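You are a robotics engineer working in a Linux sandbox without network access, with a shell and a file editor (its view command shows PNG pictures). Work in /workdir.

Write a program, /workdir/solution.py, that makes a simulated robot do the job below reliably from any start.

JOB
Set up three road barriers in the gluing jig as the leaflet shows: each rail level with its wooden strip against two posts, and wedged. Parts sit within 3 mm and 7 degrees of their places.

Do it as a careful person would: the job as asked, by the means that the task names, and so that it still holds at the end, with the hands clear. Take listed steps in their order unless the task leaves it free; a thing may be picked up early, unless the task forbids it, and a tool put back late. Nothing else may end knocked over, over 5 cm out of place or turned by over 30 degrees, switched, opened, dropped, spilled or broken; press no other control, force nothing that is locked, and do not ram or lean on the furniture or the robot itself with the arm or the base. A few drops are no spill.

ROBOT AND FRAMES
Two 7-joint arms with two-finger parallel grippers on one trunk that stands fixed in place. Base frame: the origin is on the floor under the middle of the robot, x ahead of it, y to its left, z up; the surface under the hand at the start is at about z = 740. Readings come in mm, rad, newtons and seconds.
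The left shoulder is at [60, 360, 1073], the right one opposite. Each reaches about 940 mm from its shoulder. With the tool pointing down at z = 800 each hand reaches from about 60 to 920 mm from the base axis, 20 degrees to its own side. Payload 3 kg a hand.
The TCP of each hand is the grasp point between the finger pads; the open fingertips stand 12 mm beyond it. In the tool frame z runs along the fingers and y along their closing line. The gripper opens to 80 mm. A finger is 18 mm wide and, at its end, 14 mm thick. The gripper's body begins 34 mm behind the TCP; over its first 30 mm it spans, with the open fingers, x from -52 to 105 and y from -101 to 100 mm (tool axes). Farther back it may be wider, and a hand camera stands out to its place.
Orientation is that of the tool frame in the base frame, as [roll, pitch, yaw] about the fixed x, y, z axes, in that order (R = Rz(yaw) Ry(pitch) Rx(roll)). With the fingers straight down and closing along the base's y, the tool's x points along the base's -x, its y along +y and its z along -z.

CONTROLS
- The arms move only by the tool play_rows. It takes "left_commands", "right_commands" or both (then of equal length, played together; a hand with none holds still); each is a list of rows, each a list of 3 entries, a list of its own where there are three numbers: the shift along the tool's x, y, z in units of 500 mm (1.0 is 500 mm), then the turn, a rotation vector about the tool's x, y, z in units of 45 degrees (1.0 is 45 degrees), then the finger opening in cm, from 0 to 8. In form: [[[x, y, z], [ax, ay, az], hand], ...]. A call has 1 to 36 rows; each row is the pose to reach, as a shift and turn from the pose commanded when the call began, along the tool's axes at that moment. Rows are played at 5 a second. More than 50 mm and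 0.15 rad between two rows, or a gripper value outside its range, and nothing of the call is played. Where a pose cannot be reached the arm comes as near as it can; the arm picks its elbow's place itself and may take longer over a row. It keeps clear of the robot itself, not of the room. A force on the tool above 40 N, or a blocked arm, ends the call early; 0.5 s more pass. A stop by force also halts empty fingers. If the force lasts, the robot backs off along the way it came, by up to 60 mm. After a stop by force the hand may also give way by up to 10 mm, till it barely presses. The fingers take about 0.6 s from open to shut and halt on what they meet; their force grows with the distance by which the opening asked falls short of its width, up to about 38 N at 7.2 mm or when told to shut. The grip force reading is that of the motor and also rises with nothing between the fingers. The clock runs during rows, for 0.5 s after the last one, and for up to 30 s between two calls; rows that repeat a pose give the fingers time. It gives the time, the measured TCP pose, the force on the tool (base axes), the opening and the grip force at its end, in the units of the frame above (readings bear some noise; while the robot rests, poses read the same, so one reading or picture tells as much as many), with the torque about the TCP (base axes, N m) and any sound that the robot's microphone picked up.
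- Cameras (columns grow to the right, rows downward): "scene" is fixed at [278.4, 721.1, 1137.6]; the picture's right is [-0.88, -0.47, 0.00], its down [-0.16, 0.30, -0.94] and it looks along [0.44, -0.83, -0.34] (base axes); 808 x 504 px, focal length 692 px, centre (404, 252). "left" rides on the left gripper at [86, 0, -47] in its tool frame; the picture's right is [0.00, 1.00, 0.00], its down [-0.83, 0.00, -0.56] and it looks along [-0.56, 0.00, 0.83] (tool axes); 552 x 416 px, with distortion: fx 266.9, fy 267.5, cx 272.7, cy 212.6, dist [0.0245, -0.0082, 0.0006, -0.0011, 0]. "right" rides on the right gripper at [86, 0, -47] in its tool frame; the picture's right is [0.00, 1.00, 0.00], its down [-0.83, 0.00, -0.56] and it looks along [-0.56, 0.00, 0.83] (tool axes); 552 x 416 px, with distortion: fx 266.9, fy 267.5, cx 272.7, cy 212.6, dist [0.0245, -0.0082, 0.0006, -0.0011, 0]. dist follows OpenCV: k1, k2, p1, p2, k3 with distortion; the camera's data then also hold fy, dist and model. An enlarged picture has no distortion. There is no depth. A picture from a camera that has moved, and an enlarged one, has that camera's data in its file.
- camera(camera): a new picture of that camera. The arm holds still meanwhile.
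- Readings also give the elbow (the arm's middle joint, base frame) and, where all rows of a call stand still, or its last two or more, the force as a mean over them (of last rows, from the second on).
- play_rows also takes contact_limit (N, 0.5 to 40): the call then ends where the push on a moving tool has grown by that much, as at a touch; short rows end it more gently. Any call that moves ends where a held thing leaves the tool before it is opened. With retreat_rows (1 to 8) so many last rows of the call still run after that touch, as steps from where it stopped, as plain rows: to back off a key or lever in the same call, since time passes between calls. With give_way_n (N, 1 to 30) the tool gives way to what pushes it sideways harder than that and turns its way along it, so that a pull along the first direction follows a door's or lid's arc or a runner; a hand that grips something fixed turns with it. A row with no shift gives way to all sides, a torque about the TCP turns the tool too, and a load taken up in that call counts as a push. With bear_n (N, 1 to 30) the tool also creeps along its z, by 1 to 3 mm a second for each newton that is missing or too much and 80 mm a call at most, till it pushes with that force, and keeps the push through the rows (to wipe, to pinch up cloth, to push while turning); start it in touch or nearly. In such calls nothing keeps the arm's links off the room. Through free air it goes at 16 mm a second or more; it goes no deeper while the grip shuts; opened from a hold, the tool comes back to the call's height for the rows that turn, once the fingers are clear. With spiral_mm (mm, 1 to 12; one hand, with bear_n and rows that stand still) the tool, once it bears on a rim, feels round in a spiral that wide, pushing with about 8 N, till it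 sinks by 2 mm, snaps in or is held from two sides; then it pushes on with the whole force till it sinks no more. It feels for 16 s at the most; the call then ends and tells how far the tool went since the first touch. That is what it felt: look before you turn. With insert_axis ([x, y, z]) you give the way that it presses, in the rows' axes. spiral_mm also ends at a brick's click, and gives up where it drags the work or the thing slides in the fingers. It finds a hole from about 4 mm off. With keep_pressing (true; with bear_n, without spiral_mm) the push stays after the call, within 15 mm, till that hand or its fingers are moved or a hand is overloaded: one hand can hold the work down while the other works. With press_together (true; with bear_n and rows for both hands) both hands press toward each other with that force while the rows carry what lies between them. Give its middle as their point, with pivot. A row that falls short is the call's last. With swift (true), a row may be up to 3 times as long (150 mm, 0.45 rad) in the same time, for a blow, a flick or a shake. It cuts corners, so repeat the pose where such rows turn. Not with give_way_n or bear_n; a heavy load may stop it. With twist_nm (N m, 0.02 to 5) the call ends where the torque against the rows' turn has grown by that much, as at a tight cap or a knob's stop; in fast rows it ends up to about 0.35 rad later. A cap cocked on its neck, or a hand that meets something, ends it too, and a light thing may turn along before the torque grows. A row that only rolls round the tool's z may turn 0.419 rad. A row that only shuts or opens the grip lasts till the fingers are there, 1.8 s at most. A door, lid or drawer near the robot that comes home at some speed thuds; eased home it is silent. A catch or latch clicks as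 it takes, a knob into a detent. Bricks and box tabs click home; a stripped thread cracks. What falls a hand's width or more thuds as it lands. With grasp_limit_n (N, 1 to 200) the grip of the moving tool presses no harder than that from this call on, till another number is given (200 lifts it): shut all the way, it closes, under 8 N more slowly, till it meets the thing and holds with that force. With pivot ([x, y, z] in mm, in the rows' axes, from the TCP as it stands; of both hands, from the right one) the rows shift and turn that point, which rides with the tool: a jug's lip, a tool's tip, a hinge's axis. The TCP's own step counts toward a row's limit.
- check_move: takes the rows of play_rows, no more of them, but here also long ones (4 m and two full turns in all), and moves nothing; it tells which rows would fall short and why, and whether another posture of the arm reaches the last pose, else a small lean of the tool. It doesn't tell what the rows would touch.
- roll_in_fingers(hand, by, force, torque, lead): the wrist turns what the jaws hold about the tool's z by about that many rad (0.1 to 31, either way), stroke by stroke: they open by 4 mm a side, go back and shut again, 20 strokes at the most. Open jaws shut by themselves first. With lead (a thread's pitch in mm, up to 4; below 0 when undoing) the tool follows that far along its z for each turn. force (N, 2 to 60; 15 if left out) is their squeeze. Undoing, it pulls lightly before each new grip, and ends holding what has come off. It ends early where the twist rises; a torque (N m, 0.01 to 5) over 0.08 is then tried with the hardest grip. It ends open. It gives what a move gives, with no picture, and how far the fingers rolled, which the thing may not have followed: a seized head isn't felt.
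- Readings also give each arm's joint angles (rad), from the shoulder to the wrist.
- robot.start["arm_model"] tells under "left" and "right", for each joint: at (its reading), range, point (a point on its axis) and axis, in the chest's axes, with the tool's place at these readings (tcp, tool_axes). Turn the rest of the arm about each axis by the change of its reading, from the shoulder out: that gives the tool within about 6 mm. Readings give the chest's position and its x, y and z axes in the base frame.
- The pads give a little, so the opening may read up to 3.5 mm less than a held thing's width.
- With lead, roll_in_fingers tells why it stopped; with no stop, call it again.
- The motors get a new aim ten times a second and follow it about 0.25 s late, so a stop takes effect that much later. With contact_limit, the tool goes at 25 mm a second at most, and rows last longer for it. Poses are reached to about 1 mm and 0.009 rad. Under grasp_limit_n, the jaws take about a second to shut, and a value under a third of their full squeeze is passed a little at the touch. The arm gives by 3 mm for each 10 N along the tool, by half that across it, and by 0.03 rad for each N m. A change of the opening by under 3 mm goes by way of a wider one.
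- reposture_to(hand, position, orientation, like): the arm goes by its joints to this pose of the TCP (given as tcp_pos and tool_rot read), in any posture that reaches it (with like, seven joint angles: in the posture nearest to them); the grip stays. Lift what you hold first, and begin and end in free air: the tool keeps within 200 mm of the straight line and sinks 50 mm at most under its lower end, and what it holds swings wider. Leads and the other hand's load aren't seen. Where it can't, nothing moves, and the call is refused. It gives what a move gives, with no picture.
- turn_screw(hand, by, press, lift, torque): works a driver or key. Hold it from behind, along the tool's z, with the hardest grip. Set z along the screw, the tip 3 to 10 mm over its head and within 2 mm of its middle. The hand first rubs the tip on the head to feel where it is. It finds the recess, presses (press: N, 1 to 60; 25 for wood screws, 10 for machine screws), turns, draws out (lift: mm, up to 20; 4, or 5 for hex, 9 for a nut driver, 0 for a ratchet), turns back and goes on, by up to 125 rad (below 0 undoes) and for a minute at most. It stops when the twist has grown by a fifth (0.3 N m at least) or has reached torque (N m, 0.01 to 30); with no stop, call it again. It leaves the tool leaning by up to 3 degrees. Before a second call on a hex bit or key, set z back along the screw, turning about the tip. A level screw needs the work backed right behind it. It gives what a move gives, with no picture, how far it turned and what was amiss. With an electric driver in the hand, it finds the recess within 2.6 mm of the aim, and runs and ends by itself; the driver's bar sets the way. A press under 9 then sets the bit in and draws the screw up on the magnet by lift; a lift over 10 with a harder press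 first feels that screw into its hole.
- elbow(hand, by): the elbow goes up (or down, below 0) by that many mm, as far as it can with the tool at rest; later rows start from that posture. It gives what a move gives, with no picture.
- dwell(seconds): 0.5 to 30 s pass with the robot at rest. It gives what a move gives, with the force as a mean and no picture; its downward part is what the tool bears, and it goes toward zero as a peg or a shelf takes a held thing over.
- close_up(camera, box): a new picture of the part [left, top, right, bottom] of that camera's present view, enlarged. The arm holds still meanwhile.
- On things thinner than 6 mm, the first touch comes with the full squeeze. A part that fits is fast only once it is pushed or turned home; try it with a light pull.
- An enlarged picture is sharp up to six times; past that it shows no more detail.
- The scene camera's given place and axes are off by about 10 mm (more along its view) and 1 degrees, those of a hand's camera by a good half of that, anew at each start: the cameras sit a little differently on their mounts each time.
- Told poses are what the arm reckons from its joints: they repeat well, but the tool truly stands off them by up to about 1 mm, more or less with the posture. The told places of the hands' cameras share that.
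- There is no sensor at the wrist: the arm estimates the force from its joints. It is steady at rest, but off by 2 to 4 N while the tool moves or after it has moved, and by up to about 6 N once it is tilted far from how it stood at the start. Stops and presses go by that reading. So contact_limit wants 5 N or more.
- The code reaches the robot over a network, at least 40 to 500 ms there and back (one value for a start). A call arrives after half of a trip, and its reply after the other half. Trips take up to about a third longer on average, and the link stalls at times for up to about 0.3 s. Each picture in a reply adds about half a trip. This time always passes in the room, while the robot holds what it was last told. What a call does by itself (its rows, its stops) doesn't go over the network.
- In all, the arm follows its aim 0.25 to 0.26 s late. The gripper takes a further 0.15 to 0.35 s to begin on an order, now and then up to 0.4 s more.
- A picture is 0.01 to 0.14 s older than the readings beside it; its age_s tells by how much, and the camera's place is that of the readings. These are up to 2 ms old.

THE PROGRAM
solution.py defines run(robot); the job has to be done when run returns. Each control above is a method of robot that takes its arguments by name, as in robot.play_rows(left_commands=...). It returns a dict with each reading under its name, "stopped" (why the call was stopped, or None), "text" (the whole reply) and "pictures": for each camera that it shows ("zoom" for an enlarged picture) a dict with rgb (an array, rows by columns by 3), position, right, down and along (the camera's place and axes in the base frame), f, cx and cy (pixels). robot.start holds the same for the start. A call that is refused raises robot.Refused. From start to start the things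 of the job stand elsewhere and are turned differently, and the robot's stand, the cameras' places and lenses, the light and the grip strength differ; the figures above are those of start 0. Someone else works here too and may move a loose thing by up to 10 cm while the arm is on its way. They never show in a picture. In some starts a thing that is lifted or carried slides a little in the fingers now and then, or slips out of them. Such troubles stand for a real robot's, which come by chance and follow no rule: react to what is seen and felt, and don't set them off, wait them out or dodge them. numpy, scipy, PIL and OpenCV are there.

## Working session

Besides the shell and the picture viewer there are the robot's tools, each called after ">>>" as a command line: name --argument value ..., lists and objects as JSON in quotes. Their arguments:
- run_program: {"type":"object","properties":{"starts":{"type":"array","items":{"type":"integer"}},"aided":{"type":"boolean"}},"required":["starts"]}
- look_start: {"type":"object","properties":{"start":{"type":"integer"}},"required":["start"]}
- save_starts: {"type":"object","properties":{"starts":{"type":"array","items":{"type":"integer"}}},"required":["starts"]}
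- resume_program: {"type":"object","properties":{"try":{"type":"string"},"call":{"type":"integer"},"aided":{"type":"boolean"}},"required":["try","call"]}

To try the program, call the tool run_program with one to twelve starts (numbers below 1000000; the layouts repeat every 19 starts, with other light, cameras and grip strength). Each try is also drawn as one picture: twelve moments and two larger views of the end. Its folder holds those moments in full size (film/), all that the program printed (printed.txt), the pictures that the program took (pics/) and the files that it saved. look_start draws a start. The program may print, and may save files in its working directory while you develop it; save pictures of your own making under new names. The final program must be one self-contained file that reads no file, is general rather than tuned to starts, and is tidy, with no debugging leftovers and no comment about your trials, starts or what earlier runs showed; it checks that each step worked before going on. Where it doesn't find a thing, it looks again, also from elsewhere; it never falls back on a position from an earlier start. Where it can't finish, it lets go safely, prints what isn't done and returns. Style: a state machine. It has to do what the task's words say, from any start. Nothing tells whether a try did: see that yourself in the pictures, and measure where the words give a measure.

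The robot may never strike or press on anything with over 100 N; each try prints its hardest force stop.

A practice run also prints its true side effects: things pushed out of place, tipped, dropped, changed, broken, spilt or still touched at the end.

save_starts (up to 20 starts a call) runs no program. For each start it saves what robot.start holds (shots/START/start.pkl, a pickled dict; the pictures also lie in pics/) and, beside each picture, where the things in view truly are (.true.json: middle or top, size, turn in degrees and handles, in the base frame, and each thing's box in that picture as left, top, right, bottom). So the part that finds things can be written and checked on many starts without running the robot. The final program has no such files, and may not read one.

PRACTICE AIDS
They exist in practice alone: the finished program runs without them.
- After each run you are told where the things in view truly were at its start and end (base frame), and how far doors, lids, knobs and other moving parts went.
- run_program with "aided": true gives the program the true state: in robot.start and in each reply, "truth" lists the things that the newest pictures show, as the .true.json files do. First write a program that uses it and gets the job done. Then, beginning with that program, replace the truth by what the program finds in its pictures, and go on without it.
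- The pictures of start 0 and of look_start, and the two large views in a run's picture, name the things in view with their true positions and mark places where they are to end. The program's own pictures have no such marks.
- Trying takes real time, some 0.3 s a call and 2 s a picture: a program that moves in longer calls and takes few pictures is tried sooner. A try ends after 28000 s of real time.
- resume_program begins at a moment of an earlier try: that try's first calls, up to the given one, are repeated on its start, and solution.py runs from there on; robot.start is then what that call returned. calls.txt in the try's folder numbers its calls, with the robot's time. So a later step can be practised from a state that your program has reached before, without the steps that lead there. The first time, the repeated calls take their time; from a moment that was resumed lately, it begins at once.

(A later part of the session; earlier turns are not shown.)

```bash
cd /workdir; cat src/g_plan.py
```

```text
# ---------------------------------------------------------------- grips and plans

PAD_MIDDLE, FINGERTIP = 3.5, 12.2
HOVER = 65.0
# High enough to clear the bench even when the part has sagged in the fingers.
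CARRY_HEIGHTS = {"post": 92.0, "rail": 150.0, "wedge": 98.0}
# Out of the other hand's way, with the camera toward the jig.
PARKS = {"left": camera_station((310, 590, 1090), -55, 44), "right": camera_station((350, -480, 1070), 50, 44)}

# frame: the tool in the part's frame; firm: good enough to set the part into the jig.
Grip = namedtuple("Grip", "frame width cost firm")
# goal: the part's next pose; place: its place in the jig, or None on the table; taker: the other hand's grip.
Plan = namedtuple("Plan", "cost part hand grip opening goal place taker")


def grips(closing, approach, pad, tilts, width, cost, firm):
    """Grips with the pads' middle at a point of the part, tilted about the closing line."""
    found = []
    for angle, y in itertools.product(tilts, (closing, -closing)):
        z = about(closing, angle) @ approach
        frame = pose(np.array([cross(y, z), y, z]).T, np.array(pad) - PAD_MIDDLE * z)
        found.append(Grip(frame, width, cost, firm))
    return found


def post_grips():
    tilts = [0] + [side * angle for angle in (10, 20, 30, 45, 60, 75, 90, 105) for side in (-1, 1)]
    found = [grips(EX, -EZ, (0, 0, z), tilts, 22.5, cost, True) for z, cost in ((26, 1), (30, 0), (35, 4), (39, 12))]
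    found += [grips(EY, -EZ, (x, 0, z), tilts, 11.3, 15, False) for x in (-10, 10) for z in (24, 32)]
    found += [grips(axis, -EZ, side * 6 * cross(axis, EZ) + 3 * EZ, range(-180, 180, 15), 39.0, 20, False)
              for axis in (EX, EY) for side in (-1, 1)]
    return sum(found, [])


def wedge_grips():
    found = [grips(EY, -EZ, (x, 0, z), range(-30, 31, 10), 24.0, cost, True)
             for x, z, cost in ((-7, 45, 0), (-7, 49, 1), (-7, 53, 8))]
    for z, cost in ((46, 2), (36, 2), (24, 6), (10, 10)):
        found.append(grips(EY, -EZ, (-4.2 - z / 19, 0, z), range(-180, 180, 10), 24.0, cost, False))
        found += [grips(EY, -EZ, (side * 5.5 - 4.2 - z / 19, 0, z), range(-180, 180, 10), 24.0, cost + 4, False)
                  for side in (-1, 1)]
        found.append(grips(about(EY, -3) @ EX, about(EY, -3) @ -EZ, (-4.2 - z / 19, 0, z),
                           range(-180, 180, 15), 9.0 + z / 9.5, cost + 12, False))
    return sum(found, [])


def rail_grips():
    """Across the thickness to set it in; by the fingertips across the width to lift it where it lies flat."""
    found = [grips(EX, -up * EZ, (0, side * y, up * z), range(-30, 31, 10), 6.6, cost, True)
             for y in (0, 22, 34, 45) for side in {y > 0 and -1 or 1, 1} for up in (-1, 1)
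             for z, cost in ((1.5, 0), (6.5, 8))]
    for y, side, roll, (depth, cost) in itertools.product((-75, -55, -38, -20, 20, 38, 55, 75), (-1, 1),
                                                          range(-12, 13, 6), ((1.5, 10), (4.0, 4), (7.0, 0))):
        closing, approach = about(EY, roll) @ EZ, side * about(EY, roll) @ EX
        pad = (-1.3, y, 0) + (depth + PAD_MIDDLE - FINGERTIP) * approach
        found.append(grips(closing, approach, pad, [0], 21.0, cost + abs(roll) / 3 + abs(y) / 8, False))
    # The camera should see the rail's nearer end.
    return [grip._replace(cost=grip.cost + 12 * (grip.frame[1, 3] * grip.frame[1, 0] < 25)) for grip in sum(found, [])]


GRIPS = {"post": post_grips(), "rail": rail_grips(), "wedge": wedge_grips()}


def backed(tool, distance=HOVER):
    return tool @ shift(z=-distance)


def meeting_pose(hand, lean, height):
    """Where a hand holds a rail out for the other one."""
    return tool_pose((470, 35 * SIDE[hand], height), -90 * SIDE[hand], (0, lean, 0))


class Space:
    """Everything that one hand must keep clear of, as points."""

    def __init__(self, bench, chain, without=None, extra=()):
        points = np.vstack([thing.skin for thing in bench.things(without) + list(extra)])
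        slack = np.r_[np.zeros(len(points)), np.full(len(bench.cloth), bench.cloth_give)]
        points = np.vstack([points, bench.cloth])
        order = np.argsort(points[:, 2])
        self.points, self.slack = points[order], slack[order]
        self.heights, self.table, self.chain = self.points[:, 2].copy(), bench.table, chain
        self.tree = cKDTree(np.vstack([self.points[::7], [(0, 0, 0)]]))

    def gap(self, thing):
        """The room around a thing, up to 20 mm."""
        corners = carry(thing.frame, thing.shape.corners)
        low, high = corners.min(0) - 20, corners.max(0) + 20
        first = np.searchsorted(self.heights, low[2])
        x, y = self.points[first:, :2].T
        near = first + np.flatnonzero((x > low[0]) & (x < high[0]) & (y > low[1]) & (y < high[1]))
        gap = min(20.0, corners[:, 2].min() - self.table)
        return min(gap, (thing.gaps(self.points[near]) + self.slack[near]).min()) if len(near) else gap

    def finger_gap(self, tool, opening):
        return min(self.gap(Thing("finger", tool @ pose(about(EZ, turn)) @ shift(y=opening / 2), FINGER))
                   for turn in (0, 180))

    def body_gap(self, tool):
        return self.gap(Thing("gripper", tool, GRIPPER))

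    def strain(self, tools):
        """For each tool pose, how awkward it is for the arm; infinite where it is out of reach."""
        tools = np.asarray(tools).reshape(-1, 4, 4)
        strain, down = np.full(len(tools), np.inf), tools[:, 2, 2] < -0.35
        if down.any():
            joints, reached = self.chain.solve(tools[down])
            forearm = self.chain.forearm(joints)
            reached &= np.minimum(self.tree.query(forearm, distance_upper_bound=80)[0],
                                  forearm[..., 2] - self.table).min(1) > 70
            strain[down] = np.where(reached, 30 * np.maximum(0.95 - joints[:, 3], 0) + 0.6 * joints[:, 6] ** 2
                                    + 6 * np.arccos(np.clip(-tools[down, 2, 2], -1, 1)), np.inf)
        return strain

    def crowding(self, tool, width, spares):
        """How tight it is around the gripper at a pose (infinite if it won't go), and the best opening."""
        body = self.body_gap(tool)
        options = [(np.inf, width)]
        for spare in spares if body > 1.5 else ():
            gap = self.finger_gap(tool, width + 2 * spare)
            if gap > 0.25:
                options.append((1.5 * max(10 - body, 0) + 4 * max(3 - gap, 0) + max(5 - spare, 0), width + 2 * spare))
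                if gap > 3:
                    break
        return min(options)

    def route(self, start, goal, opening, load=None):
        """A list of poses from start to goal that is in reach and clear; load is a thing in the tool's frame."""
        def room(tool):
            gap = min(self.body_gap(tool), self.finger_gap(tool, opening))
            return min(gap, self.gap(load.at(tool @ load.frame))) if load else gap

        wanted, best = min(11.0, room(start) - 1, room(goal) - 1), (min(1.0, room(start) - 1), None)
        for rise, inward in ((None, 0), (0, 0), (60, 0), (60, 1), (150, 0), (150, 1), (-100, 1)):
            stops = [start, goal]
            if rise is not None:
                height = np.clip(max(start[2, 3], goal[2, 3]) + rise, self.table + 100, self.table + 340)
                stops[1:1] = [shift(inward * (520 - end[0, 3]), 0, height - end[2, 3]) @ end for end in stops]
            path = [tool for leg in zip(stops, stops[1:]) for tool in self.chain.between(*leg, 28.0)]
            if np.isfinite(self.strain(path[min(2, len(path) - 1):])).all():
                gap = min(map(room, path))
                if gap >= wanted:
                    return path
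                best = max(best, (gap, path), key=lambda pair: pair[0])
        if best[1] is None:
            raise Trouble("no clear way for the arm")
        return best[1]


class Planner:
    """Finds the ways in which one part can be taken and brought nearer to a place in the jig."""

    def __init__(self, rig, bench, part):
        self.bench, self.part, self.grips = bench, part, GRIPS[part.kind]
        self.spaces = {hand: Space(bench, rig.chains[hand], part, [Thing("berth", PARKS[OTHER[hand]], BERTH)])
                       for hand in HANDS}
        self.known = {}

    def holds(self, hand, frame, choices, taking):
        """The grips with which a hand can take (or leave) the part at a pose: (cost, grip, opening), best first."""
        if not choices:
            return []
        space, tools = self.spaces[hand], frame @ np.array([grip.frame for grip in choices])
        lifted = shift(z=CARRY_HEIGHTS[self.part.kind]) @ tools
        strains = space.strain(np.concatenate([tools, backed(tools), lifted]))
        found = []
        for grip, tool, strain in zip(choices, tools, strains.reshape(3, -1).max(0)):
            if np.isfinite(strain):
                key = hand, taking, tool.tobytes()
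                    self.known[key] = space.crowding(tool, grip.width, (7, 4, 2.2) if taking else (3.2, 1.8))
                crowding, opening = self.known[key]
                failed = sum(max(1 - sum(apart(tool, tried)) / 40, 0) for tried in self.bench.failures)
                if np.isfinite(crowding):
                    found.append((grip.cost / 2 + strain + crowding + 25 * failed, grip, opening))
        return sorted(found, key=lambda option: option[0])

    def direct(self, place, frame=None):
        """One hand takes the part and sets it in."""
        frame, plans = self.part.frame if frame is None else frame, []
        for hand in HANDS:
            takes = self.holds(hand, frame, [grip for grip in self.grips if grip.firm], True)
            for goal in alike(self.part.kind, self.bench.goal(place)):
                leaves = {id(grip): cost for cost, grip, _ in self.holds(hand, goal, [t[1] for t in takes], False)}
                plans += [Plan(cost + leaves[id(grip)], self.part, hand, grip, opening, goal, place, None)
                          for cost, grip, opening in takes if id(grip) in leaves]
        return cheapest(plans)

    def handed_over(self, place, frame=None):
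        """One hand lifts a flat rail by its edges; the other takes it by its faces and sets it in."""
        if self.part.kind != "rail":
            return None
        frame, plans = self.part.frame if frame is None else frame, []
        for hand in HANDS:
            takes = self.holds(hand, frame, [grip for grip in self.grips if not grip.firm], True)
            for goal in alike("rail", self.bench.goal(place)) if takes else ():
                for more, taker, _ in self.holds(OTHER[hand], goal, [g for g in self.grips if g.firm], False)[:12]:
                    plans += itertools.islice(
                        (Plan(30 + cost + more, self.part, hand, grip, opening, goal, place, taker)
                         for cost, grip, opening in takes if self.meeting(hand, grip.frame, taker) is not None), 1)
        return cheapest(plans)

    def meeting(self, hand, hold, taker):
        """The pose in which a hand can offer the rail for the other hand's grip, or None."""
        between = inverse(hold) @ taker.frame
        if between[0, 3] > -68 or between[0, 0] > 0 or GRIPPER.gaps(carry(between, GRIPPER.skin)).min(1).min() < 4:
            return None
        for height, lean in itertools.product((160, 115), (45, -45)):
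            tool = meeting_pose(hand, lean, self.bench.table + height)
            needs = ((hand, tool), (OTHER[hand], tool @ between), (OTHER[hand], tool @ between @ shift(60, 0, -45)))
            if all(np.isfinite(self.spaces[who].strain(frame)[0]) and self.spaces[who].body_gap(frame) > 12
                   for who, frame in needs):
                return tool
        return None

    def table_spots(self):
        """Bare spots of the table that both hands reach, the handiest first."""
        spots = self.bench.floor(grid(np.array([500.0, 20, 0]), (120, 240, 0), 30.0))
        room = self.spaces["left"].tree.query(spots)[0]
        order = np.argsort(np.linalg.norm(spots[:, :2] - (520, 20), axis=1) + 4 * np.maximum(85 - room, 0))
        return [spots[k] for k in order if spots[k, 2] == self.bench.table and room[k] > 40]

    def table_poses(self, turns):
        spots, poses = self.table_spots(), []
        for spot, turn in itertools.product(spots[:1] + spots[7:22:7], turns):
            thing = self.part.at(pose(turn, spot - turn @ self.part.shape.middle))
            thing = thing.at(shift(z=self.bench.table - thing.bottom) @ thing.frame)
            if self.spaces["left"].tree.query(thing.skin[::5])[0].min() > 22:
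                poses.append(thing.frame)
        return poses

    def resting_turns(self):
        """Ways to leave the part on the table, the most useful first."""
        rests = [[UPRIGHT], LYING[self.part.kind]]
        if self.part.kind == "post":
            rests[1:1] = [leaning([angle], range(0, 360, 90)) for angle in (15, 30)]
        if self.part.kind == "rail":
            rests.reverse()
        return [yaws(turns, (0, 180, 30, -30, 150, -150, 60, -60, 120, -120, 90, -90)) for turns in rests]

    def onto_table(self, takes, rounds, useful=lambda frame: True):
        """The best way to put the part on the table with one of these grips; takes are by hand."""
        for turns in rounds:
            plans = []
            for rank, goal in enumerate(self.table_poses(turns)):
                if plans and rank % len(turns) == 0:
                    break
                for hand, options in takes.items():
                    leaves = {id(grip): cost
                              for cost, grip, _ in self.holds(hand, goal, [t[1] for t in options], False)}
                    plans += [Plan(35 + cost + leaves[id(grip)], self.part, hand, grip, opening, goal, None, None)
                              for cost, grip, opening in options if id(grip) in leaves]
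            plans = {id(plan.goal): plan for plan in sorted(plans, key=lambda plan: -plan.cost)}.values()
            for plan in sorted(plans, key=lambda plan: plan.cost)[:6]:
                if useful(plan.goal):
                    return plan
        return None

    def all_takes(self):
        most = 10 if tilt(self.part.frame) < 25 else 200
        return {hand: self.holds(hand, self.part.frame, self.grips, True)[:most] for hand in HANDS}

    def relayed(self, place):
        """The part goes onto the table first, to be stood up or to be taken again by the other hand."""
        def useful(frame):
            if self.part.kind != "rail" and tilt(frame) > 5:
                return tilt(frame) < tilt(self.part.frame) - 25
            return bool(self.direct(place, frame) or self.handed_over(place, frame))

        return self.onto_table(self.all_takes(), self.resting_turns(), useful)

    def set_aside(self):
        """The part goes to a bare spot of the table, in whatever way it can."""
        return self.onto_table(self.all_takes(), self.resting_turns())


def cheapest(plans):
    return min((plan for plan in plans if plan), key=lambda plan: plan.cost, default=None)
```

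```bash
cd /workdir; sed -n 1,330p src/h_job.py
```

```text
# ---------------------------------------------------------------- the state machine

STEADY = np.diag([0.4, 0.4, 0.4, 3e4, 3e4, 3e4])
# The way into each place as (x, z) offsets in the jig's frame: two stops to look, then the last stretch.
WAYS_IN = {"post": [(0, 36), (0, 10), (0, -1.5)],
           "rail": [(-1.2, 40), (-1.2, 20), (-1.0, 12), (0, 6), (0, -1.5)],
           "wedge": [(-1.8, 44), (-1.2, 26), (-1.0, 14), (-0.4, -2.5)]}
MOST_TROUBLES, MOST_MOVES = 30, 70


class Job:
    """Each state is a method that returns the next state."""

    def __init__(self, robot):
        self.rig, self.bench = Rig(robot), Bench()
        self.wide_views, self.calibrated = [], False
        self.plan = self.hand = self.load = self.last_seen = self.attempt = None
        self.fix, self.troubles, self.moves = np.eye(4), 0, 0

    def run(self):
        state = self.calibrate
        while state != self.finish:
            try:
                state = state()
            except Exception as trouble:
                print(f"Trouble in {state.__name__}: {trouble}")
                self.troubles += 1
                state = self.recover if self.troubles < MOST_TROUBLES else self.finish
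        self.finish()

    # ------------------------------------------------------------ moving

    def parked(self, hand):
        return max(apart(self.rig.aims[hand], PARKS[hand])) < 5

    def space(self, hand):
        other = OTHER[hand]
        extra = [Thing("berth", PARKS[other], BERTH)] if self.parked(other) else self.rig.gripper(other)
        return Space(self.bench, self.rig.chains[hand], None, extra)

    def go(self, hand, goal):
        if max(apart(self.rig.aims[hand], goal)) > 1.5:
            load = self.load if hand == self.hand else None
            opening = max(self.rig.width(hand), self.rig.openings[hand])
            self.rig.move(hand, self.space(hand).route(self.rig.aims[hand], goal, opening, load))

    def park(self, hand):
        if not self.parked(hand):
            self.go(hand, PARKS[hand])
        if self.rig.twisted(hand):
            self.rig.untwist(hand)

    def ready(self, hand):
        """Takes the other hand out of the way and puts this arm's joints in order."""
        self.park(OTHER[hand])
        if self.rig.twisted(hand):
            self.park(hand)

    def visit(self, hand, station):
        """Brings a hand to a place to look from, or a little short of it; tells whether it could."""
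        space = Space(self.bench, self.rig.chains[hand], None, [Thing("berth", PARKS[OTHER[hand]], BERTH)])
        for tool in (shift(x=-back) @ station for back in (0, 40, 80, 120)):
            if np.isfinite(space.strain(tool)[0]) and min(space.body_gap(tool), space.finger_gap(tool, OPEN)) > 15:
                self.ready(hand)
                self.go(hand, tool)
                return True
        return False

    def carried(self, tool):
        """The tool pose, raised till the held part clears everything on the bench."""
        bottom = self.load.at(tool @ self.load.frame).bottom
        return shift(z=self.bench.table + CARRY_HEIGHTS[self.load.kind] - bottom) @ tool

    def check_grip(self):
        if self.rig.width(self.hand) < 2.0:
            raise Trouble(f"the {self.load.kind} is no longer in the fingers")

    def let_go(self):
        """Opens the fingers a little, draws them off the part and opens them wide."""
        rig, hand = self.rig, self.hand
        width = rig.width(hand) + 1.5
        opening = self.space(hand).crowding(rig.aims[hand], width, (3.2, 1.8))[1]
        self.load = None
        rig.grip(hand, max(opening, width + 2.5))
        if rig.feel(hand, [backed(rig.aims[hand], 30)], 12):
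            raise Trouble("the open fingers caught on something")
        rig.move(hand, rig.line(hand, shift(z=35) @ rig.aims[hand]))
        rig.grip(hand, OPEN)

    # ------------------------------------------------------------ looking

    def register(self, view, others=()):
        """Corrects a view's pose by the jig that it shows; gives the correction, or None."""
        jig, others = self.bench.jig, self.bench.parts + list(others)
        seen, merit = best_fit([jig], [view], (3, 1.5, 0.8), STEADY, others)
        if merit < SURE:
            guesses = sweep("jig", [view], yaws([jig.frame[:3, :3]], (-2, 0, 2)), grid(jig.middle, (18, 18, 0), 1.2), 1)
            seen, merit = best_fit([seen] + guesses[:2], [view], (2, 1.2, 0.8), STEADY, others)
        if merit < 0.45:
            return None
        fix = jig.frame @ inverse(seen.frame)
        view.frame, view.tool = fix @ view.frame, fix @ view.tool
        view.blockers = [thing.at(fix @ thing.frame) for thing in view.blockers[:2]] + view.blockers[2:]
        return fix

    def recheck(self, hand, part):
        """Looks closely at a known part; tells whether it is still there."""
        return self.bench.update(part, self.rig.zoom(hand, part.box, 14))

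    def scan(self, hand, thorough=False):
        """Checks the known things under a hand's camera and makes out new parts."""
        bench, view = self.bench, self.rig.look(hand)
        bench.track(view)
        for part in bench.loose():
            if view.scale(part.middle) > 0.6 and view.open_to(part.skin[::20]).mean() > 0.8:
                self.recheck(hand, part)
        for colour in ("blue", "red", "dark"):
            tried = []
            while len(tried) < 14:
                patch = next((points for points in bench.blobs(view, colour)
                              if all(np.linalg.norm(points.mean(0) - old) > 8 for old in tried)), None)
                if patch is None:
                    break
                tried.append(patch.mean(0))
                length = np.linalg.norm(np.ptp(patch, axis=0))
                kinds = {"blue": ["rail"] * (length > 62).item(), "red": ["wedge"],
                         "dark": ["rail"] * (length > 90).item() + ["post"] * (length < 190).item()}[colour]
                self.make_out(hand, patch, [kind for kind in kinds if kind in bench.missing()], thorough)
        return view

    def make_out(self, hand, patch, kinds, thorough):
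        if kinds:
            view = self.rig.zoom(hand, patch, 32)
            part, merit = max((self.bench.recognise(kind, [view], patch, None, thorough) for kind in kinds),
                              key=lambda pair: pair[1])
            if merit > LIKELY - 0.1 * thorough and judge(part, [view], self.bench.things())[1] > 0.5:
                part.views, part.doubtful = [view], merit < SURE
                self.bench.parts.append(part)

    def views_around(self, spot, distance, directions):
        """Brings a camera to look at a spot from one direction after another; yields its hand each time."""
        for yaw, pitch in directions:
            for hand in sorted(HANDS, key=lambda hand: -SIDE[hand] * spot[1]):
                if self.visit(hand, camera_aimed(spot, distance, yaw * SIDE[hand], pitch)):
                    yield hand
                    break

    def settle_doubts(self):
        """Looks from two more sides at each doubtful part that is still wanted; keeps those that are borne out."""
        bench = self.bench
        for part in [part for part in bench.parts if part.doubtful]:
            views = []
            if part.kind in bench.missing():
                hands = self.views_around(part.middle, 260, ((-50, 35), (20, 35), (-20, 15), (0, 45)))
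                views = [self.rig.zoom(hand, part.box, 25) for hand in itertools.islice(hands, 2)]
            bench.parts.remove(part)
            if views:
                seen, merit = bench.refit(part, views, (6, 3, 1.5, 0.8), bench.things())
                if merit < SURE:
                    seen, merit = max((seen, merit), bench.recognise(part.kind, views, part.skin, None, True),
                                      key=lambda pair: pair[1])
                if merit > LIKELY and bench.has_room_for(seen):
                    seen.views = views
                    bench.parts.append(seen)

    def measure_load(self, views):
        """Finds how the held part sits in the fingers; the first view is that of its own hand."""
        tool, others = views[0].tool, self.bench.things()
        expected = self.load.at(tool @ self.load.frame)
        axes = np.kron(np.eye(2), tool[:3, :3])
        pinched = axes @ np.diag([0.2, 1.0, 0.2, 6000, 2000, 6000]) @ axes.T
        seen, merit = best_fit([expected], views, (2.5, 1.2, 0.6), pinched, others)
        if merit < SURE:
            step, guesses = 1.5 if expected.kind == "rail" else 4, []
            for angles in np.arange(-17, 18).reshape(5, 7) * step:
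                slid = expected.at(turned(expected.frame, about(tool[:3, 1], angles[3]), tool[:3, 3]))
                turns = [about(tool[:3, 1], angle) @ expected.frame[:3, :3] for angle in angles]
                guesses += sweep(slid.kind, views, turns, grid(slid.middle, (18, 0, 18), 1.5, tool[:3, :3].T), 1.0,
                                 False, 1)
            seen, merit = best_fit([seen] + guesses, views, (2, 1, 0.6), pinched, others)
        if merit < 0.3:
            raise Trouble(f"the {expected.kind} is not seen in the fingers")
        self.load, self.last_seen = seen.at(inverse(tool) @ seen.frame), seen.middle
        return seen

    def measure_at_jig(self, goal):
        """Measures the held part against the jig; gives its pose."""
        self.check_grip()
        rig, hand = self.rig, self.hand
        held = self.load.at(self.fix @ rig.aims[hand] @ self.load.frame)
        both = np.vstack([held.box, held.at(goal).box])
        views = [rig.zoom(hand, both, 25)]
        fix = self.register(views[0], [held])
        if fix is None:
            raise Trouble("the jig is not where it was")
        self.fix = fix
        return self.measure_load(views + self.second_view(both, [held]))

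    def second_view(self, points, others=()):
        """What the resting hand sees of a spot over the jig, as a list of one view or none."""
        view = self.rig.zoom(OTHER[self.hand], points, 40)
        return [] if self.register(view, others) is None else [view]

    def sight_jaws(self, hand):
        view = self.rig.look(hand)
        jaws = Thing("jaws", view.tool)
        spots = grid(jaws.middle, (16, 16, 28), 2.0, view.frame[:3, :3].T)
        seen = fit(sweep("jaws", [view.without_blockers()], [view.tool[:3, :3]], spots, 1.5)[0], [view],
                   (2.5, 1.5, 1), UNTURNED)
        self.rig.mounts[hand] = inverse(view.told) @ jaws.frame @ inverse(seen.frame) @ view.frame
        views = [self.rig.zoom(hand, carry(jaws.frame, solid.corners), 7).without_blockers()
                 for solid in jaws.shape.solids[::2]]
        seen, merit = best_fit([jaws], views, (1.5, 1, 0.5))
        if merit < 0.3:
            self.rig.mounts[hand] = np.eye(4)
            raise Trouble(f"the {hand} camera does not show its fingers")
        self.wide_views.append(self.rig.look(hand))
        return [(view, seen) for view in views]

    def sight_jig(self, hand, jig):
        view = self.rig.zoom(hand, jig.box, 15)
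        turns = yaws([jig.frame[:3, :3]], (-3, -1.5, 0, 1.5, 3))
        guesses = sweep("jig", [view], turns, grid(jig.middle, (24, 24, 6), 3.0), 2.5, False, 2)
        seen, merit = best_fit(guesses, [view], (4, 2.5, 1.5, 0.8), FREE, self.bench.parts)
        return [(view, seen)] if merit > 0.45 else []

    def look_over_jig(self):
        """Finds anew, from two sides, where the jig stands and which of its places are filled."""
        bench, views = self.bench, []
        for hand in HANDS:
            if self.visit(hand, camera_aimed(bench.jig.middle, 300, -35 * SIDE[hand], 30)):
                views.append(self.rig.zoom(hand, bench.jig.box))
                if best_fit([bench.jig], views[-1:], (3, 1.5, 0.8), STEADY, bench.parts)[1] < 0.45:
                    bench.track(self.rig.look(hand))
                    views[-1] = self.rig.zoom(hand, bench.jig.box)
        bench.slide(bench.jig, fit(bench.jig, views, (4, 2, 1), FLAT, bench.parts).frame)
        views = [view for view in views if self.register(view) is not None]
        if not views:
            self.calibrated = False
            raise Trouble("the jig is not where it was")
        before, bench.parts = bench.things(), bench.loose()
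        for place, (kind, _) in enumerate(PLACES):
            others = [thing for thing in before if bench.place_of(thing) != place]
            part, merit = best_fit([Thing(kind, bench.goal(place))], views, (2, 1, 0.6), STEADY / 10, others)
            if merit > 0.4 and bench.has_room_for(part):
                part.views = views
                bench.parts.append(part)

    # ------------------------------------------------------------ states

    def calibrate(self):
        """Finds the jig, and from it and the fingers how each camera sits on its mount."""
        rig, bench = self.rig, self.bench
        sightings, self.wide_views = [], []
        for hand in HANDS:
            rig.openings[hand] = OPEN
            self.park(hand)
            sightings += self.sight_jaws(hand)
        for ahead in (520, 420, 620):
            for hand in HANDS:
                self.go(hand, camera_station((ahead, 190 * SIDE[hand], bench.table + 350), 0, 26))
                self.wide_views.append(rig.look(hand))
            jig = max((bench.find_fixture("jig", [view], (680, -40, bench.table), (200, 260), range(-24, 25, 8), 7)
                       for view in self.wide_views[-2:]), key=lambda pair: pair[1])[0]
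            seen = [self.sight_jig(hand, jig) for hand in HANDS]
            if any(seen):
                break
        else:
            raise Trouble("the jig is not in sight")
        sightings += sum(seen, [])
        jig = sightings[-1][1]
        bench.fixtures["jig"] = jig = jig.at(pose(about(EZ, heading(jig.frame[:, 0])),
                                                  (*jig.frame[:2, 3], bench.table)))
        for hand in HANDS:
            side = SIDE[hand]
            for yaw, pitch in ((-10, 42), (-45, 54), (-88, 36), (-60, 18)):
                if self.visit(hand, camera_aimed(jig.middle + (-40, 45 * side, 0), 300, yaw * side, pitch)):
                    sightings += self.sight_jig(hand, jig)
        if any(sum(view.hand == hand for view, _ in sightings) < 4 for hand in HANDS):
            raise Trouble("too few good pictures of the jig")
        rig.mounts, jig.frame = solve_mounts(sightings, jig)
        bench.table = jig.frame[2, 3]
        for view in self.wide_views:
            view.frame = view.told @ rig.mounts[view.hand]
        return self.find_fixtures

    def find_fixtures(self):
        """Finds the two boards, the leaflet and the sample, and sees what the jig holds."""
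        bench = self.bench
        for name, beside, offset, reach, slack in (
                ("post board", "jig", (0, 300, 0), (120, 120), 6), ("rail board", "jig", (0, -300, 0), (120, 120), 6),
                ("leaflet", "jig", (300, 0, 0), (130, 220), 6), ("sample", "rail board", (78, 0, BOARD_TOP), (20, 30), 3)):
            if name not in bench.fixtures:
                for wider in (1, 2.2):
                    thing, merit = bench.find_fixture(
                        name, self.wide_views[2:], carry(bench.fixtures[beside].frame, offset),
                        wider * np.array(reach), range(-30, 31, slack), slack)
                    if merit > 0.45:
                        break
                bench.fixtures[name] = thing
        bench.parts = []
        self.look_over_jig()
        self.calibrated = True
        return self.survey

    def survey(self):
        """Looks over the bench, from more and more places beside the jig, till every part is found."""
        bench = self.bench
        rounds = [((-70, 370), (-200, 200)), ((-20, 170), (-250, 420), (-260, 0)),
                  ((20, 300), (-110, 40), (-120, 520), (-330, 220))]
        for number, spots in enumerate(rounds):
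            for hand, (x, y) in itertools.product(HANDS[::-1], spots):
                eye = bench.jig.frame[:3, 3] + (x, y * SIDE[hand], 330)
                eye[1] = np.clip(eye[1], -520, 520)
                if (number == 0 or bench.missing()) and self.visit(hand, camera_station(eye, 0, 20)):
                    self.wide_views = self.wide_views[-15:] + [self.scan(hand, number == 2)]
            for name, thing in bench.fixtures.items():
                if name != "jig":
                    thing.frame = fit(thing, self.wide_views, (3, 1.5), FLAT, bench.things(thing)).frame
            bench.map_cloth(self.wide_views)
            self.settle_doubts()
            if not bench.missing():
                break
        return self.choose

    def search(self):
        """Looks for a lost part around where it was last seen."""
        spot = np.r_[self.last_seen[:2], self.bench.table]
        for number, hand in enumerate(self.views_around(spot, 310, ((0, 22), (-60, 30), (20, 35)))):
            self.scan(hand, number > 0)
```

```bash
cd /workdir; sed -n 331,600p src/h_job.py
```

```text
            self.settle_doubts()
            if not self.bench.missing():
                return self.choose
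        return self.survey

    def choose(self):
        """Picks the next move, in the leaflet's order: posts, then rails, then wedges."""
        bench, empty = self.bench, self.bench.empty_places()
        self.moves, self.attempt = self.moves + 1, None
        if self.moves > MOST_MOVES:
            return self.finish
        if not empty:
            return self.inspect
        place, kind = empty[0], PLACES[empty[0]][0]
        planners = [Planner(self.rig, bench, part) for part in bench.loose()]
        fitting = [planner for planner in planners if planner.part.kind == kind]
        on_jig = [planner for planner in planners if bench.jig.gaps(planner.part.skin - 6 * EZ).min() < -2]
        self.plan = (cheapest(Planner(self.rig, bench, part).set_aside() for part in bench.covering(place)[-1:])
                     or self.best_plan([planner for planner in on_jig if planner in fitting], place)
                     or cheapest(planner.set_aside() for planner in on_jig)
                     or self.best_plan(fitting, place)
                     or self.make_room(planners, fitting))
        if self.plan is None:
            bench.parts = [part for part in bench.parts if bench.place_of(part) is not None]
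            bench.cloth_give += 20
            self.last_seen, self.troubles = None, self.troubles + MOST_TROUBLES // 4
            raise Trouble(f"no {kind} can be brought to its place")
        return self.fetch

    def best_plan(self, planners, place):
        plan = cheapest(planner.direct(place) for planner in planners)
        for way, worth in ((Planner.handed_over, 40), (Planner.relayed, 55 if PLACES[place][0] != "rail" else 150)):
            for planner in sorted(planners, key=lambda planner: tilt(planner.part.frame)):
                just_moved = self.plan and np.linalg.norm(planner.part.frame[:3, 3] - self.plan.goal[:3, 3]) < 10
                if plan is None or plan.cost > worth and not just_moved:
                    plan = cheapest([plan, way(planner, place)])
        return plan

    def make_room(self, planners, wanted):
        """Moves a wanted part out of a tight spot, or else the part that stands nearest to one."""
        def crowd(planner):
            return min((other.part.gaps(planner.part.skin).min() for other in wanted), default=np.inf)

        plans = (planner.set_aside() for planner in sorted(planners, key=crowd) if crowd(planner) < 90)
        return next(filter(None, plans), None)

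    def fetch(self):
        """Looks at the chosen part once more from above it, grips it and lifts it."""
        rig, plan = self.rig, self.plan
        hand, part, grip = plan.hand, plan.part, plan.grip
        self.hand, self.last_seen, self.fix, planned = hand, part.middle, np.eye(4), part.frame
        self.ready(hand)
        self.attempt = part.frame @ grip.frame
        self.go(hand, backed(self.attempt))
        if not self.recheck(hand, part) or part.doubtful:
            return self.search
        part.frame = min(alike(part.kind, part.frame), key=lambda twin: apart(twin, planned)[1])
        if max(miss(part.kind, part.frame, planned)) > 3.5:
            return self.choose
        tool = part.frame @ grip.frame
        rig.grip(hand, plan.opening)
        by_the_tips = part.kind == "rail" and not grip.firm
        touched = rig.feel(hand, [backed(tool, 40), backed(tool, -3.0 * by_the_tips)], 6.5)
        if touched and (inverse(tool) @ rig.aims[hand])[2, 3] < -2.5:
            raise Trouble(f"the fingers met something above the {part.kind}")
        rig.shut(hand)
        if not -4.5 < rig.width(hand) - grip.width < 2.5:
            raise Trouble(f"the fingers did not close on the {part.kind}")
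        self.bench.parts.remove(part)
        self.load = part.at(inverse(rig.aims[hand]) @ part.frame)
        self.load.frame[1, 3] = inverse(grip.frame)[1, 3]
        if rig.feel(hand, [shift(z=26) @ rig.aims[hand]], 12):
            raise Trouble(f"the {part.kind} did not come free")
        rig.move(hand, rig.line(hand, self.carried(rig.aims[hand])))
        self.check_grip()
        return self.hand_over if plan.taker else self.set_down if plan.place is None else self.set_in

    def hand_over(self):
        """Holds the rail out; the other hand takes it by its faces."""
        rig, giver, taker, grip = self.rig, self.hand, OTHER[self.hand], self.plan.taker
        self.go(giver, Planner(rig, self.bench, self.load).meeting(giver, self.plan.grip.frame, grip))
        for hands in ([giver], [giver, taker]):
            self.check_grip()
            box = carry(rig.aims[giver], self.load.box)
            rail = self.measure_load([rig.zoom(hand, box) for hand in hands])
            between = inverse(rig.aims[giver]) @ rail.frame @ grip.frame
            crowding = 5 - GRIPPER.gaps(carry(between, GRIPPER.skin)).min()
            if crowding > 22:
                raise Trouble("the rail has slid too far to be handed over")
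            tool = rail.frame @ shift(y=np.sign(grip.frame[1, 0]) * max(crowding, 0)) @ grip.frame
            if taker not in hands:
                self.go(taker, tool @ shift(60, 0, -45))
                rig.move(taker, rig.line(taker, tool @ shift(10, 0, -35)))
        rig.grip(taker, 24)
        if rig.feel(taker, [backed(tool, 28), tool], 8):
            raise Trouble("the taking hand met something")
        rig.shut(taker)
        if not 2.0 < rig.width(taker) < 10:
            raise Trouble("the taking hand missed the rail")
        self.hand, self.load = taker, rail.at(inverse(tool) @ rail.frame)
        rig.grip(giver, 40)
        rig.move(giver, rig.line(giver, rig.aims[giver] @ shift(5, 0, -25)))
        rig.openings[giver] = OPEN
        rig.move(giver, rig.line(giver, rig.aims[giver] @ shift(110, 0, -30)))
        self.park(giver)
        return self.set_in

    def set_down(self):
        """Puts the held part on the table and looks how it has come to rest."""
        rig, hand, goal = self.rig, self.hand, self.plan.goal
        self.attempt = goal @ inverse(self.load.frame)
        self.go(hand, self.carried(self.attempt))
        for height in (12, -5):
            self.check_grip()
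            self.measure_load([rig.zoom(hand, carry(rig.aims[hand], self.load.box), 14)])
            tool = goal @ inverse(self.load.frame)
            if rig.feel(hand, [shift(z=z) @ tool for z in (height + 15, height)], 5.5):
                break
        part = self.load.at(rig.aims[hand] @ self.load.frame)
        self.let_go()
        self.bench.parts.append(part)
        return self.choose if self.recheck(hand, part) and not part.doubtful else self.search

    def set_in(self):
        """Lines the held part up with its place by sight and lowers it in by touch."""
        rig, hand, goal, kind = self.rig, self.hand, self.plan.goal, self.load.kind
        offsets = [shift(*self.bench.jig.frame[:3, :3] @ (x, 0, z)) for x, z in WAYS_IN[kind]]

        def tool(offset):
            return inverse(self.fix) @ offset @ goal @ inverse(self.load.frame)

        self.attempt = tool(np.eye(4))
        self.go(hand, self.carried(tool(offsets[0])))
        for _ in range(4):
            self.measure_at_jig(goal)
            space, home = self.space(hand), goal @ inverse(self.load.frame)
            if min(space.body_gap(home), space.finger_gap(home, rig.width(hand) + 4)) < -0.5:
                raise Trouble(f"the {kind} has slid too far in the fingers")
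            rig.feel(hand, [tool(offset) for offset in offsets[:2]], 7)
            if max(miss(kind, self.measure_at_jig(goal).frame, offsets[1] @ goal)) < 2.5:
                self.press_home([tool(offset) for offset in offsets[1:]], tool(np.eye(4))[2, 3])
                part = self.measure_at_jig(goal)
                if self.bench.place_of(part) == self.plan.place:
                    self.let_go()
                    self.bench.parts.append(part)
                    return self.verify
            rig.feel(hand, [shift(z=tool(offsets[0])[2, 3] - rig.aims[hand][2, 3]) @ rig.aims[hand]], 15)
        raise Trouble(f"the {kind} does not go into its place")

    def press_home(self, way, height):
        """Lowers the held part; where it sticks on a chamfer above its seat, works it round in a small circle."""
        rig, hand = self.rig, self.hand
        rig.feel(hand, way, 10)
        for radius in (0.7, 1.3):
            if 1.3 < rig.reading(hand)[2, 3] - height < 14:
                pressed = shift(z=rig.reading(hand)[2, 3] - 2.0 - way[-1][2, 3]) @ way[-1]
                rig.play(hand, [shift(*radius * about(EZ, turn)[0]) @ pressed for turn in range(0, 450, 45)])
                rig.feel(hand, [pressed, way[-1]], 10)

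    def verify(self):
        """Checks that the part stayed in its place when the fingers left it."""
        bench, part = self.bench, self.bench.parts[-1]
        views = [self.rig.zoom(self.hand, part.box, 30)]
        self.register(views[0])
        views += self.second_view(part.box)
        seen, merit = best_fit([part.at(self.plan.goal)], views, (2, 1, 0.6), STEADY / 10, bench.things(part))
        part.frame, part.views = seen.frame, views
        if merit < 0.35:
            bench.parts.remove(part)
            raise Trouble(f"the {part.kind} did not stay in its place")
        same_step = any(PLACES[place][0] == part.kind for place in bench.empty_places())
        nudged = apart(self.fix @ bench.jig.frame, bench.jig.frame)[0] > 2.5
        return self.choose if same_step and part.kind != "rail" and not nudged else self.inspect

    def inspect(self):
        """Checks all that has been set into the jig so far."""
        self.look_over_jig()
        if not self.bench.empty_places():
            return self.finish
        return self.search if self.bench.missing() else self.choose

    def recover(self):
        """Gets the hands free and clear, then goes on from what can be seen."""
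        rig = self.rig
        if self.load and rig.width(self.hand) < 2.0:
            self.load, self.last_seen = None, rig.aims[self.hand][:3, 3]
        elif self.attempt is not None:
            self.bench.failures.append(self.attempt)
        self.attempt = None
        self.withdraw()
        if self.load:
            return self.unload if self.plan is None or self.plan.place is None else self.put_away
        return self.take_stock

    def take_stock(self):
        """After a trouble, looks at the jig and at the spot where it happened."""
        if not self.calibrated:
            return self.calibrate
        self.look_over_jig()
        return self.survey if self.last_seen is None else self.search

    def withdraw(self):
        rig = self.rig
        for hand in sorted(HANDS, key=lambda hand: hand == self.hand):
            empty = not (self.load and hand == self.hand)
            if empty and rig.openings[hand] == 0:
                rig.grip(hand, rig.width(hand) + 8)
            with suppress(Trouble):
                if empty and apart(*rig.aims.values())[0] < 150:
                    rig.feel(hand, [backed(rig.aims[hand], 30), rig.aims[hand] @ shift(110, 0, -50)], 15)
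                elif empty and rig.aims[hand][2, 3] < self.bench.table + 80:
                    rig.feel(hand, [backed(rig.aims[hand], 30)], 15)
            with suppress(Trouble):
                rise = self.bench.table + 160 - rig.aims[hand][2, 3]
                if rise > 3:
                    rig.feel(hand, [shift(z=rise) @ rig.aims[hand]], 15)
            if empty and rig.openings[hand] < OPEN:
                rig.grip(hand, OPEN)

    def put_away(self):
        """Plans to leave the held part on the table, so that it can be gripped afresh."""
        self.ready(self.hand)
        grip = Grip(inverse(self.load.frame), self.rig.width(self.hand), 0, False)
        planner = Planner(self.rig, self.bench, self.load)
        self.plan = planner.onto_table({self.hand: [(0, grip, 0)]}, planner.resting_turns())
        if self.plan is None:
            return self.unload
        self.set_down()
        return self.take_stock

    def unload(self):
        """Lowers whatever the fingers hold onto a bare spot of the table, by touch alone."""
        if self.load:
            self.ready(self.hand)
            self.last_seen = Planner(self.rig, self.bench, self.load).table_spots()[0]
            tool = tool_pose(self.last_seen + FINGERTIP * EZ, -45 * SIDE[self.hand])
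            self.go(self.hand, shift(z=150) @ tool)
            self.rig.feel(self.hand, [tool], 6)
            self.let_go()
        return self.take_stock

    def finish(self):
        """Lets go of what is still held, takes the hands clear and tells what is not done."""
        for step in (self.withdraw, self.unload, lambda: self.park("left"), lambda: self.park("right")):
            try:
                step()
            except Exception as trouble:
                print(f"Trouble while taking the hands clear: {trouble}")
        empty = self.bench.empty_places() if self.calibrated else range(len(PLACES))
        for kind in NEEDED:
            count = sum(PLACES[place][0] == kind for place in empty)
            if count:
                print(f"Not done: {count} of {NEEDED[kind]} {kind}s are not in place.")
        if not empty:
            print("All three barriers are set up and wedged.")


def run(robot):
    Job(robot).run()
```

```bash
cd /workdir; cat src/d_arms.py src/e_rig.py
```

```text
# ---------------------------------------------------------------- arms

HANDS = ("left", "right")
OTHER = {"left": "right", "right": "left"}
SIDE = {"left": 1, "right": -1}
DOWN = np.diag([-1.0, 1.0, -1.0])
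OPEN = 80.0


class Trouble(Exception):
    """A step did not work out; the state machine looks again and goes on from what it sees."""


def tool_pose(at, yaw=0.0, lean=(0, 0, 0)):
    """Fingers down, turned by yaw, then leant by a level rotation vector (degrees)."""
    return pose(spin(np.radians(lean)) @ about(EZ, yaw) @ DOWN, at)


def lean_and_yaw(tools):
    """The inverse of tool_pose for a stack of poses."""
    x, z = tools[:, :3, 0], tools[:, :3, 2]
    lean = unit(cross(-EZ, z)) * np.arccos(np.clip(-z[:, 2:], -1, 1))
    level = Rotation.from_rotvec(-lean).apply(np.array(x))
    return np.degrees(lean), np.degrees(np.arctan2(-level[:, 1], -level[:, 0]))


class Chain:
    """The kinematics of one arm with its elbow up."""

    RESERVE = np.array([0.15, 0.15, 0.0, 0.2, 0.2, 0.2, 0.3])
    LEAST_ELBOW_BEND, LEAST_WRIST_BEND = 0.72, -0.4

    def __init__(self, model, chest, side):
        self.side = side
        self.rest = np.array(model["at"])
        self.points = np.array(model["point"]) + chest
        self.axes = unit(np.array(model["axis"]))
        self.tool = pose(np.array(model["tool_axes"]).T, np.array(model["tcp"]) + chest)
        self.low, self.high = np.array(model["range"]).T + [self.RESERVE, -self.RESERVE]
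        self.low[3], self.low[5] = self.LEAST_ELBOW_BEND, self.LEAST_WRIST_BEND

    def bearing(self, tools):
        return heading((tools[:, :3, 3] - self.points[0]).T)

    def unwound(self, tools):
        """Lean and yaw, with the yaw taken on the turn that the last joint can make."""
        lean, yaw = lean_and_yaw(tools)
        middle = self.bearing(tools) + self.side * np.degrees(self.low[6] + self.high[6]) / 2
        return lean, middle + (yaw - middle + 180) % 360 - 180

    def forward(self, joints):
        count = len(joints)
        rot, at = np.tile(np.eye(3), (count, 1, 1)), np.zeros((count, 3))
        points, axes = np.zeros((2, count, 7, 3))
        for k, (point, axis) in enumerate(zip(self.points, self.axes)):
            points[:, k], axes[:, k] = rot @ point + at, rot @ axis
            angle = (joints[:, k] - self.rest[k])[:, None, None]
            skew = cross(np.eye(3), axis)
            rot = rot @ (np.eye(3) + np.sin(angle) * skew + (1 - np.cos(angle)) * (skew @ skew))
            at = points[:, k] - rot @ point
        return rot @ self.tool[:3, :3], rot @ self.tool[:3, 3] + at, points, axes

    def solve(self, tools):
        """For a stack of tool poses: the joint angles, and which poses are well in reach."""
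        tools = np.asarray(tools).reshape(-1, 4, 4)
        bearing = self.bearing(tools)
        joints = np.tile([0.0, 0.6, 0.0, 1.8, 0.0, 1.0, 0.0], (len(tools), 1))
        joints[:, 0] = -self.side * np.radians(bearing)
        joints[:, 6] = self.side * np.radians(self.unwound(tools)[1] - bearing)
        for _ in range(22):
            rot, at, points, axes = self.forward(joints)
            error = np.hstack([(tools[:, :3, 3] - at) / 400,
                               cross(rot.transpose(0, 2, 1), tools[:, :3, :3].transpose(0, 2, 1)).sum(1) / 2])
            jacobian = np.concatenate([cross(axes, at[:, None] - points) / 400, axes], axis=2)
            jacobian[:, 2] = 0
            normal = jacobian @ jacobian.transpose(0, 2, 1) + 1e-3 * np.eye(7)
            step = np.linalg.solve(normal, jacobian @ error[..., None])[..., 0]
            step /= np.maximum(1, np.abs(step).max(1, keepdims=True) / 0.4)
            joints = np.clip(joints + step, self.low, self.high)
        return joints, np.linalg.norm(error, axis=1) < 2e-3

    def forearm(self, joints):
        """Points along the wrist and forearm, for a stack of postures."""
        points = self.forward(np.atleast_2d(joints))[2]
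        shares = np.linspace(0, 1, 7)[None, :, None]
        return np.concatenate([points[:, [4]] * (1 - shares) + points[:, [3]] * shares,
                               points[:, [6]]], axis=1)

    def between(self, start, end, step=40.0, turn=7.0):
        """Evenly spaced poses after start, up to end."""
        lean, yaw = self.unwound(np.array([start, end]))
        swing = np.hypot(yaw[1] - yaw[0], np.linalg.norm(lean[1] - lean[0]))
        count = int(max(apart(start, end)[0] / step, swing / turn)) + 1
        return [tool_pose(*(a + (b - a) * k / count for a, b in ((start[:3, 3], end[:3, 3]), yaw, lean)))
                for k in range(1, count + 1)]


class Rig:
    """The robot's controls and cameras, in terms of poses."""

    CAMERA = pose(np.array([[0, -0.8269, -0.56235], [1, 0, 0], [0, -0.56235, 0.8269]]), (85.65, 0, -47.75))

    def __init__(self, robot):
        self.robot, self.readings = robot, dict(robot.start)
        chest = np.array(robot.start["chest position"])
        self.chains = {hand: Chain(robot.start["arm_model"][hand], chest, SIDE[hand]) for hand in HANDS}
        self.aims = {hand: self.reading(hand) for hand in HANDS}
        self.sureness = {hand: 1 for hand in HANDS}
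        self.openings = {hand: OPEN for hand in HANDS}
        self.mounts = {hand: np.eye(4) for hand in HANDS}
        self.casts, self.lenses = {}, {}

    def reading(self, hand):
        return pose(Rotation.from_euler("xyz", self.readings[hand + "_tool_rot"]).as_matrix(),
                    self.readings[hand + "_tcp_pos"])

    def width(self, hand):
        return self.readings[hand + "_grip_width"]

    def force(self, hand):
        return np.array(self.readings[hand + "_force"])

    def fingers(self, hand, tool):
        return [Thing("finger", tool @ pose(about(EZ, turn)) @ shift(y=self.width(hand) / 2), FINGER)
                for turn in (0, 180)]

    def gripper(self, hand):
        return [Thing("gripper", self.aims[hand], GRIPPER)] + self.fingers(hand, self.aims[hand])

    def _learn(self, hand, tool, weight):
        """Draws the record of the commanded pose toward a reading, unless the tool is being pushed."""
        if np.linalg.norm(self.force(hand)) < 4.5:
            self.sureness[hand] = min(self.sureness[hand] + weight, 6)
            error, share = inverse(self.aims[hand]) @ tool, weight / self.sureness[hand]
            self.aims[hand] = self.aims[hand] @ pose(spin(share * rotvec(error[:3, :3])), share * error[:3, 3])

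    def _send(self, hand, path, **options):
        steps = [inverse(self.aims[hand]) @ goal for goal in path]
        rows = [[(step[:3, 3] / 500).tolist(), (np.degrees(rotvec(step[:3, :3])) / 45).tolist(),
                 float(self.openings[hand]) / 10] for step in steps]
        try:
            self.readings.update(self.robot.play_rows(**{hand + "_commands": rows}, **options))
        except self.robot.Refused as refusal:
            raise Trouble(f"a move was refused: {refusal}")

    def play(self, hand, path, **options):
        """Plays a list of poses; tells whether the robot stopped before the end."""
        for first in range(0, len(path), 20):
            poses = [self.aims[hand]] + list(path[first:first + 20])
            self._send(hand, poses[1:], **options)
            tool = self.reading(hand)
            if self.readings["stopped"]:
                way = [a @ pose(spin(share * rotvec(a[:3, :3].T @ b[:3, :3])), share * (inverse(a) @ b)[:3, 3])
                       for a, b in zip(poses, poses[1:]) for share in np.linspace(0, 1, 40)]
                nearest = min(way, key=lambda frame: sum(apart(frame, tool)))
                self.aims[hand], self.sureness[hand] = nearest if max(apart(nearest, tool)) < 3 else tool, 1
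                return True
            shortfall = max(apart(poses[-1], tool)) - 0.45 * np.linalg.norm(self.force(hand))
            self.aims[hand] = poses[-1]
            if shortfall > 3:
                self.aims[hand], self.sureness[hand] = tool, 0
            self._learn(hand, tool, 1)
            if shortfall > 9:
                raise Trouble(f"the {hand} arm fell short of its aim")
        return False

    def line(self, hand, goal, step=25.0):
        return self.chains[hand].between(self.aims[hand], goal, step)

    def move(self, hand, path):
        if self.play(hand, path + path[-1:]):
            raise Trouble(f"the {hand} arm was stopped: {self.readings['stopped']}")

    def feel(self, hand, goals, limit):
        """Goes slowly by way of these poses; tells whether it touched something."""
        legs = zip([self.aims[hand]] + goals, goals)
        path = [frame for leg in legs for frame in self.chains[hand].between(*leg, 10.0, 3.0)]
        return self.play(hand, path, contact_limit=limit)

    def grip(self, hand, opening):
        self.openings[hand] = min(opening, OPEN)
        self._send(hand, [self.aims[hand]] * 4)

    def shut(self, hand):
        """Closes the fingers softly, then squeezes with their full force."""
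        self.openings[hand] = 0
        for limit in (7, 200):
            self._send(hand, [self.aims[hand]] * 4, grasp_limit_n=limit)

    def _view(self, hand, picture):
        tool = camera_pose(picture) @ inverse(self.CAMERA)
        self._learn(hand, tool, 1.5)
        view = View(picture, hand, self.mounts[hand], self.casts[hand],
                    self.fingers(hand, tool) + self.gripper(OTHER[hand]))
        view.tool = tool
        return view

    def look(self, hand):
        picture = self.robot.camera(camera=hand)["pictures"][hand]
        if hand not in self.casts:
            self.casts[hand] = colour_cast(np.asarray(picture["rgb"], np.uint8))
        view = self._view(hand, picture)
        self.lenses[hand] = view.f, view.centre, view.size
        return view

    def zoom(self, hand, points, margin=10.0):
        """An enlarged picture of these points, with a margin in mm."""
        f, centre, size = self.lenses[hand]
        seen = carry(inverse(self.aims[hand] @ self.CAMERA @ self.mounts[hand]), points)
        depth = np.maximum(seen[:, 2:], 10)
        low = np.clip((centre + f * (seen[:, :2] - margin) / depth).min(0), 0, size)
        high = np.clip((centre + f * (seen[:, :2] + margin) / depth).max(0), 0, size)
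        half = size / 2 * max(((high - low) / size).max(), 1 / 6)
        middle = np.clip((low + high) / 2, half, size - half)
        box = np.r_[middle - half, middle + half].round().tolist()
        return self._view(hand, self.robot.close_up(camera=hand, box=box)["pictures"]["zoom"])

    def twisted(self, hand):
        """Whether the arm has wandered from the posture with its elbow straight up."""
        return abs(self.readings[hand + "_joint angles"][2]) > 0.6

    def untwist(self, hand):
        """Brings the arm back to that posture; the hand has to be in free air."""
        tool = self.aims[hand]
        joints, reached = self.chains[hand].solve(tool)
        if reached[0]:
            with suppress(self.robot.Refused):
                self.readings.update(self.robot.reposture_to(
                    hand=hand, position=tool[:3, 3].tolist(), like=joints[0].tolist(),
                    orientation=Rotation.from_matrix(tool[:3, :3]).as_euler("xyz").tolist()))
                self.aims[hand], self.sureness[hand] = self.reading(hand), 1


def camera_station(eye, yaw, pitch):
    """The tool pose that puts the hand camera at a place, looking pitch degrees ahead of straight down."""
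    rot = about(EZ, yaw) @ about(EY, 34.2 - pitch) @ DOWN
    return pose(rot, np.asarray(eye, float) - rot @ Rig.CAMERA[:3, 3])


def camera_aimed(target, distance, yaw, pitch):
    return camera_station(target + distance * about(EZ, yaw) @ about(EY, -pitch) @ EZ, yaw, pitch)


def solve_mounts(sightings, jig):
    """The cameras' true mounts and the jig's pose that agree best with all pictures of jaws and jig."""
    terms = []
    for view, thing in sightings:
        points, normals, weights = measure(thing, view, 0.8)
        errors = ((carry(thing.frame, points) - view.eye) * normals).sum(1)
        weights = weights / (1 + (errors / 0.25) ** 2)
        weights = np.sqrt(weights / max(weights.sum(), 30)) * (4 if thing.kind == "jaws" else 1)
        terms.append((view, thing.kind, points, normals @ view.frame[:3, :3] * weights[:, None]))

    def unpack(values):
        mounts = {hand: pose(spin(six[3:] / 300), six[:3]) for hand, six in zip(HANDS, values[:12].reshape(2, 6))}
        return mounts, jig.frame @ pose(spin(EZ * values[15] / 100), values[12:15])

    def errors(values):
        mounts, frame = unpack(values)
        return np.concatenate([0.02 * values] + [
            (carry(inverse(view.told @ mounts[view.hand]) @ (frame if kind == "jig" else view.tool), points)
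             * normals).sum(1) for view, kind, points, normals in terms])

    return unpack(least_squares(errors, np.zeros(16)).x)
```

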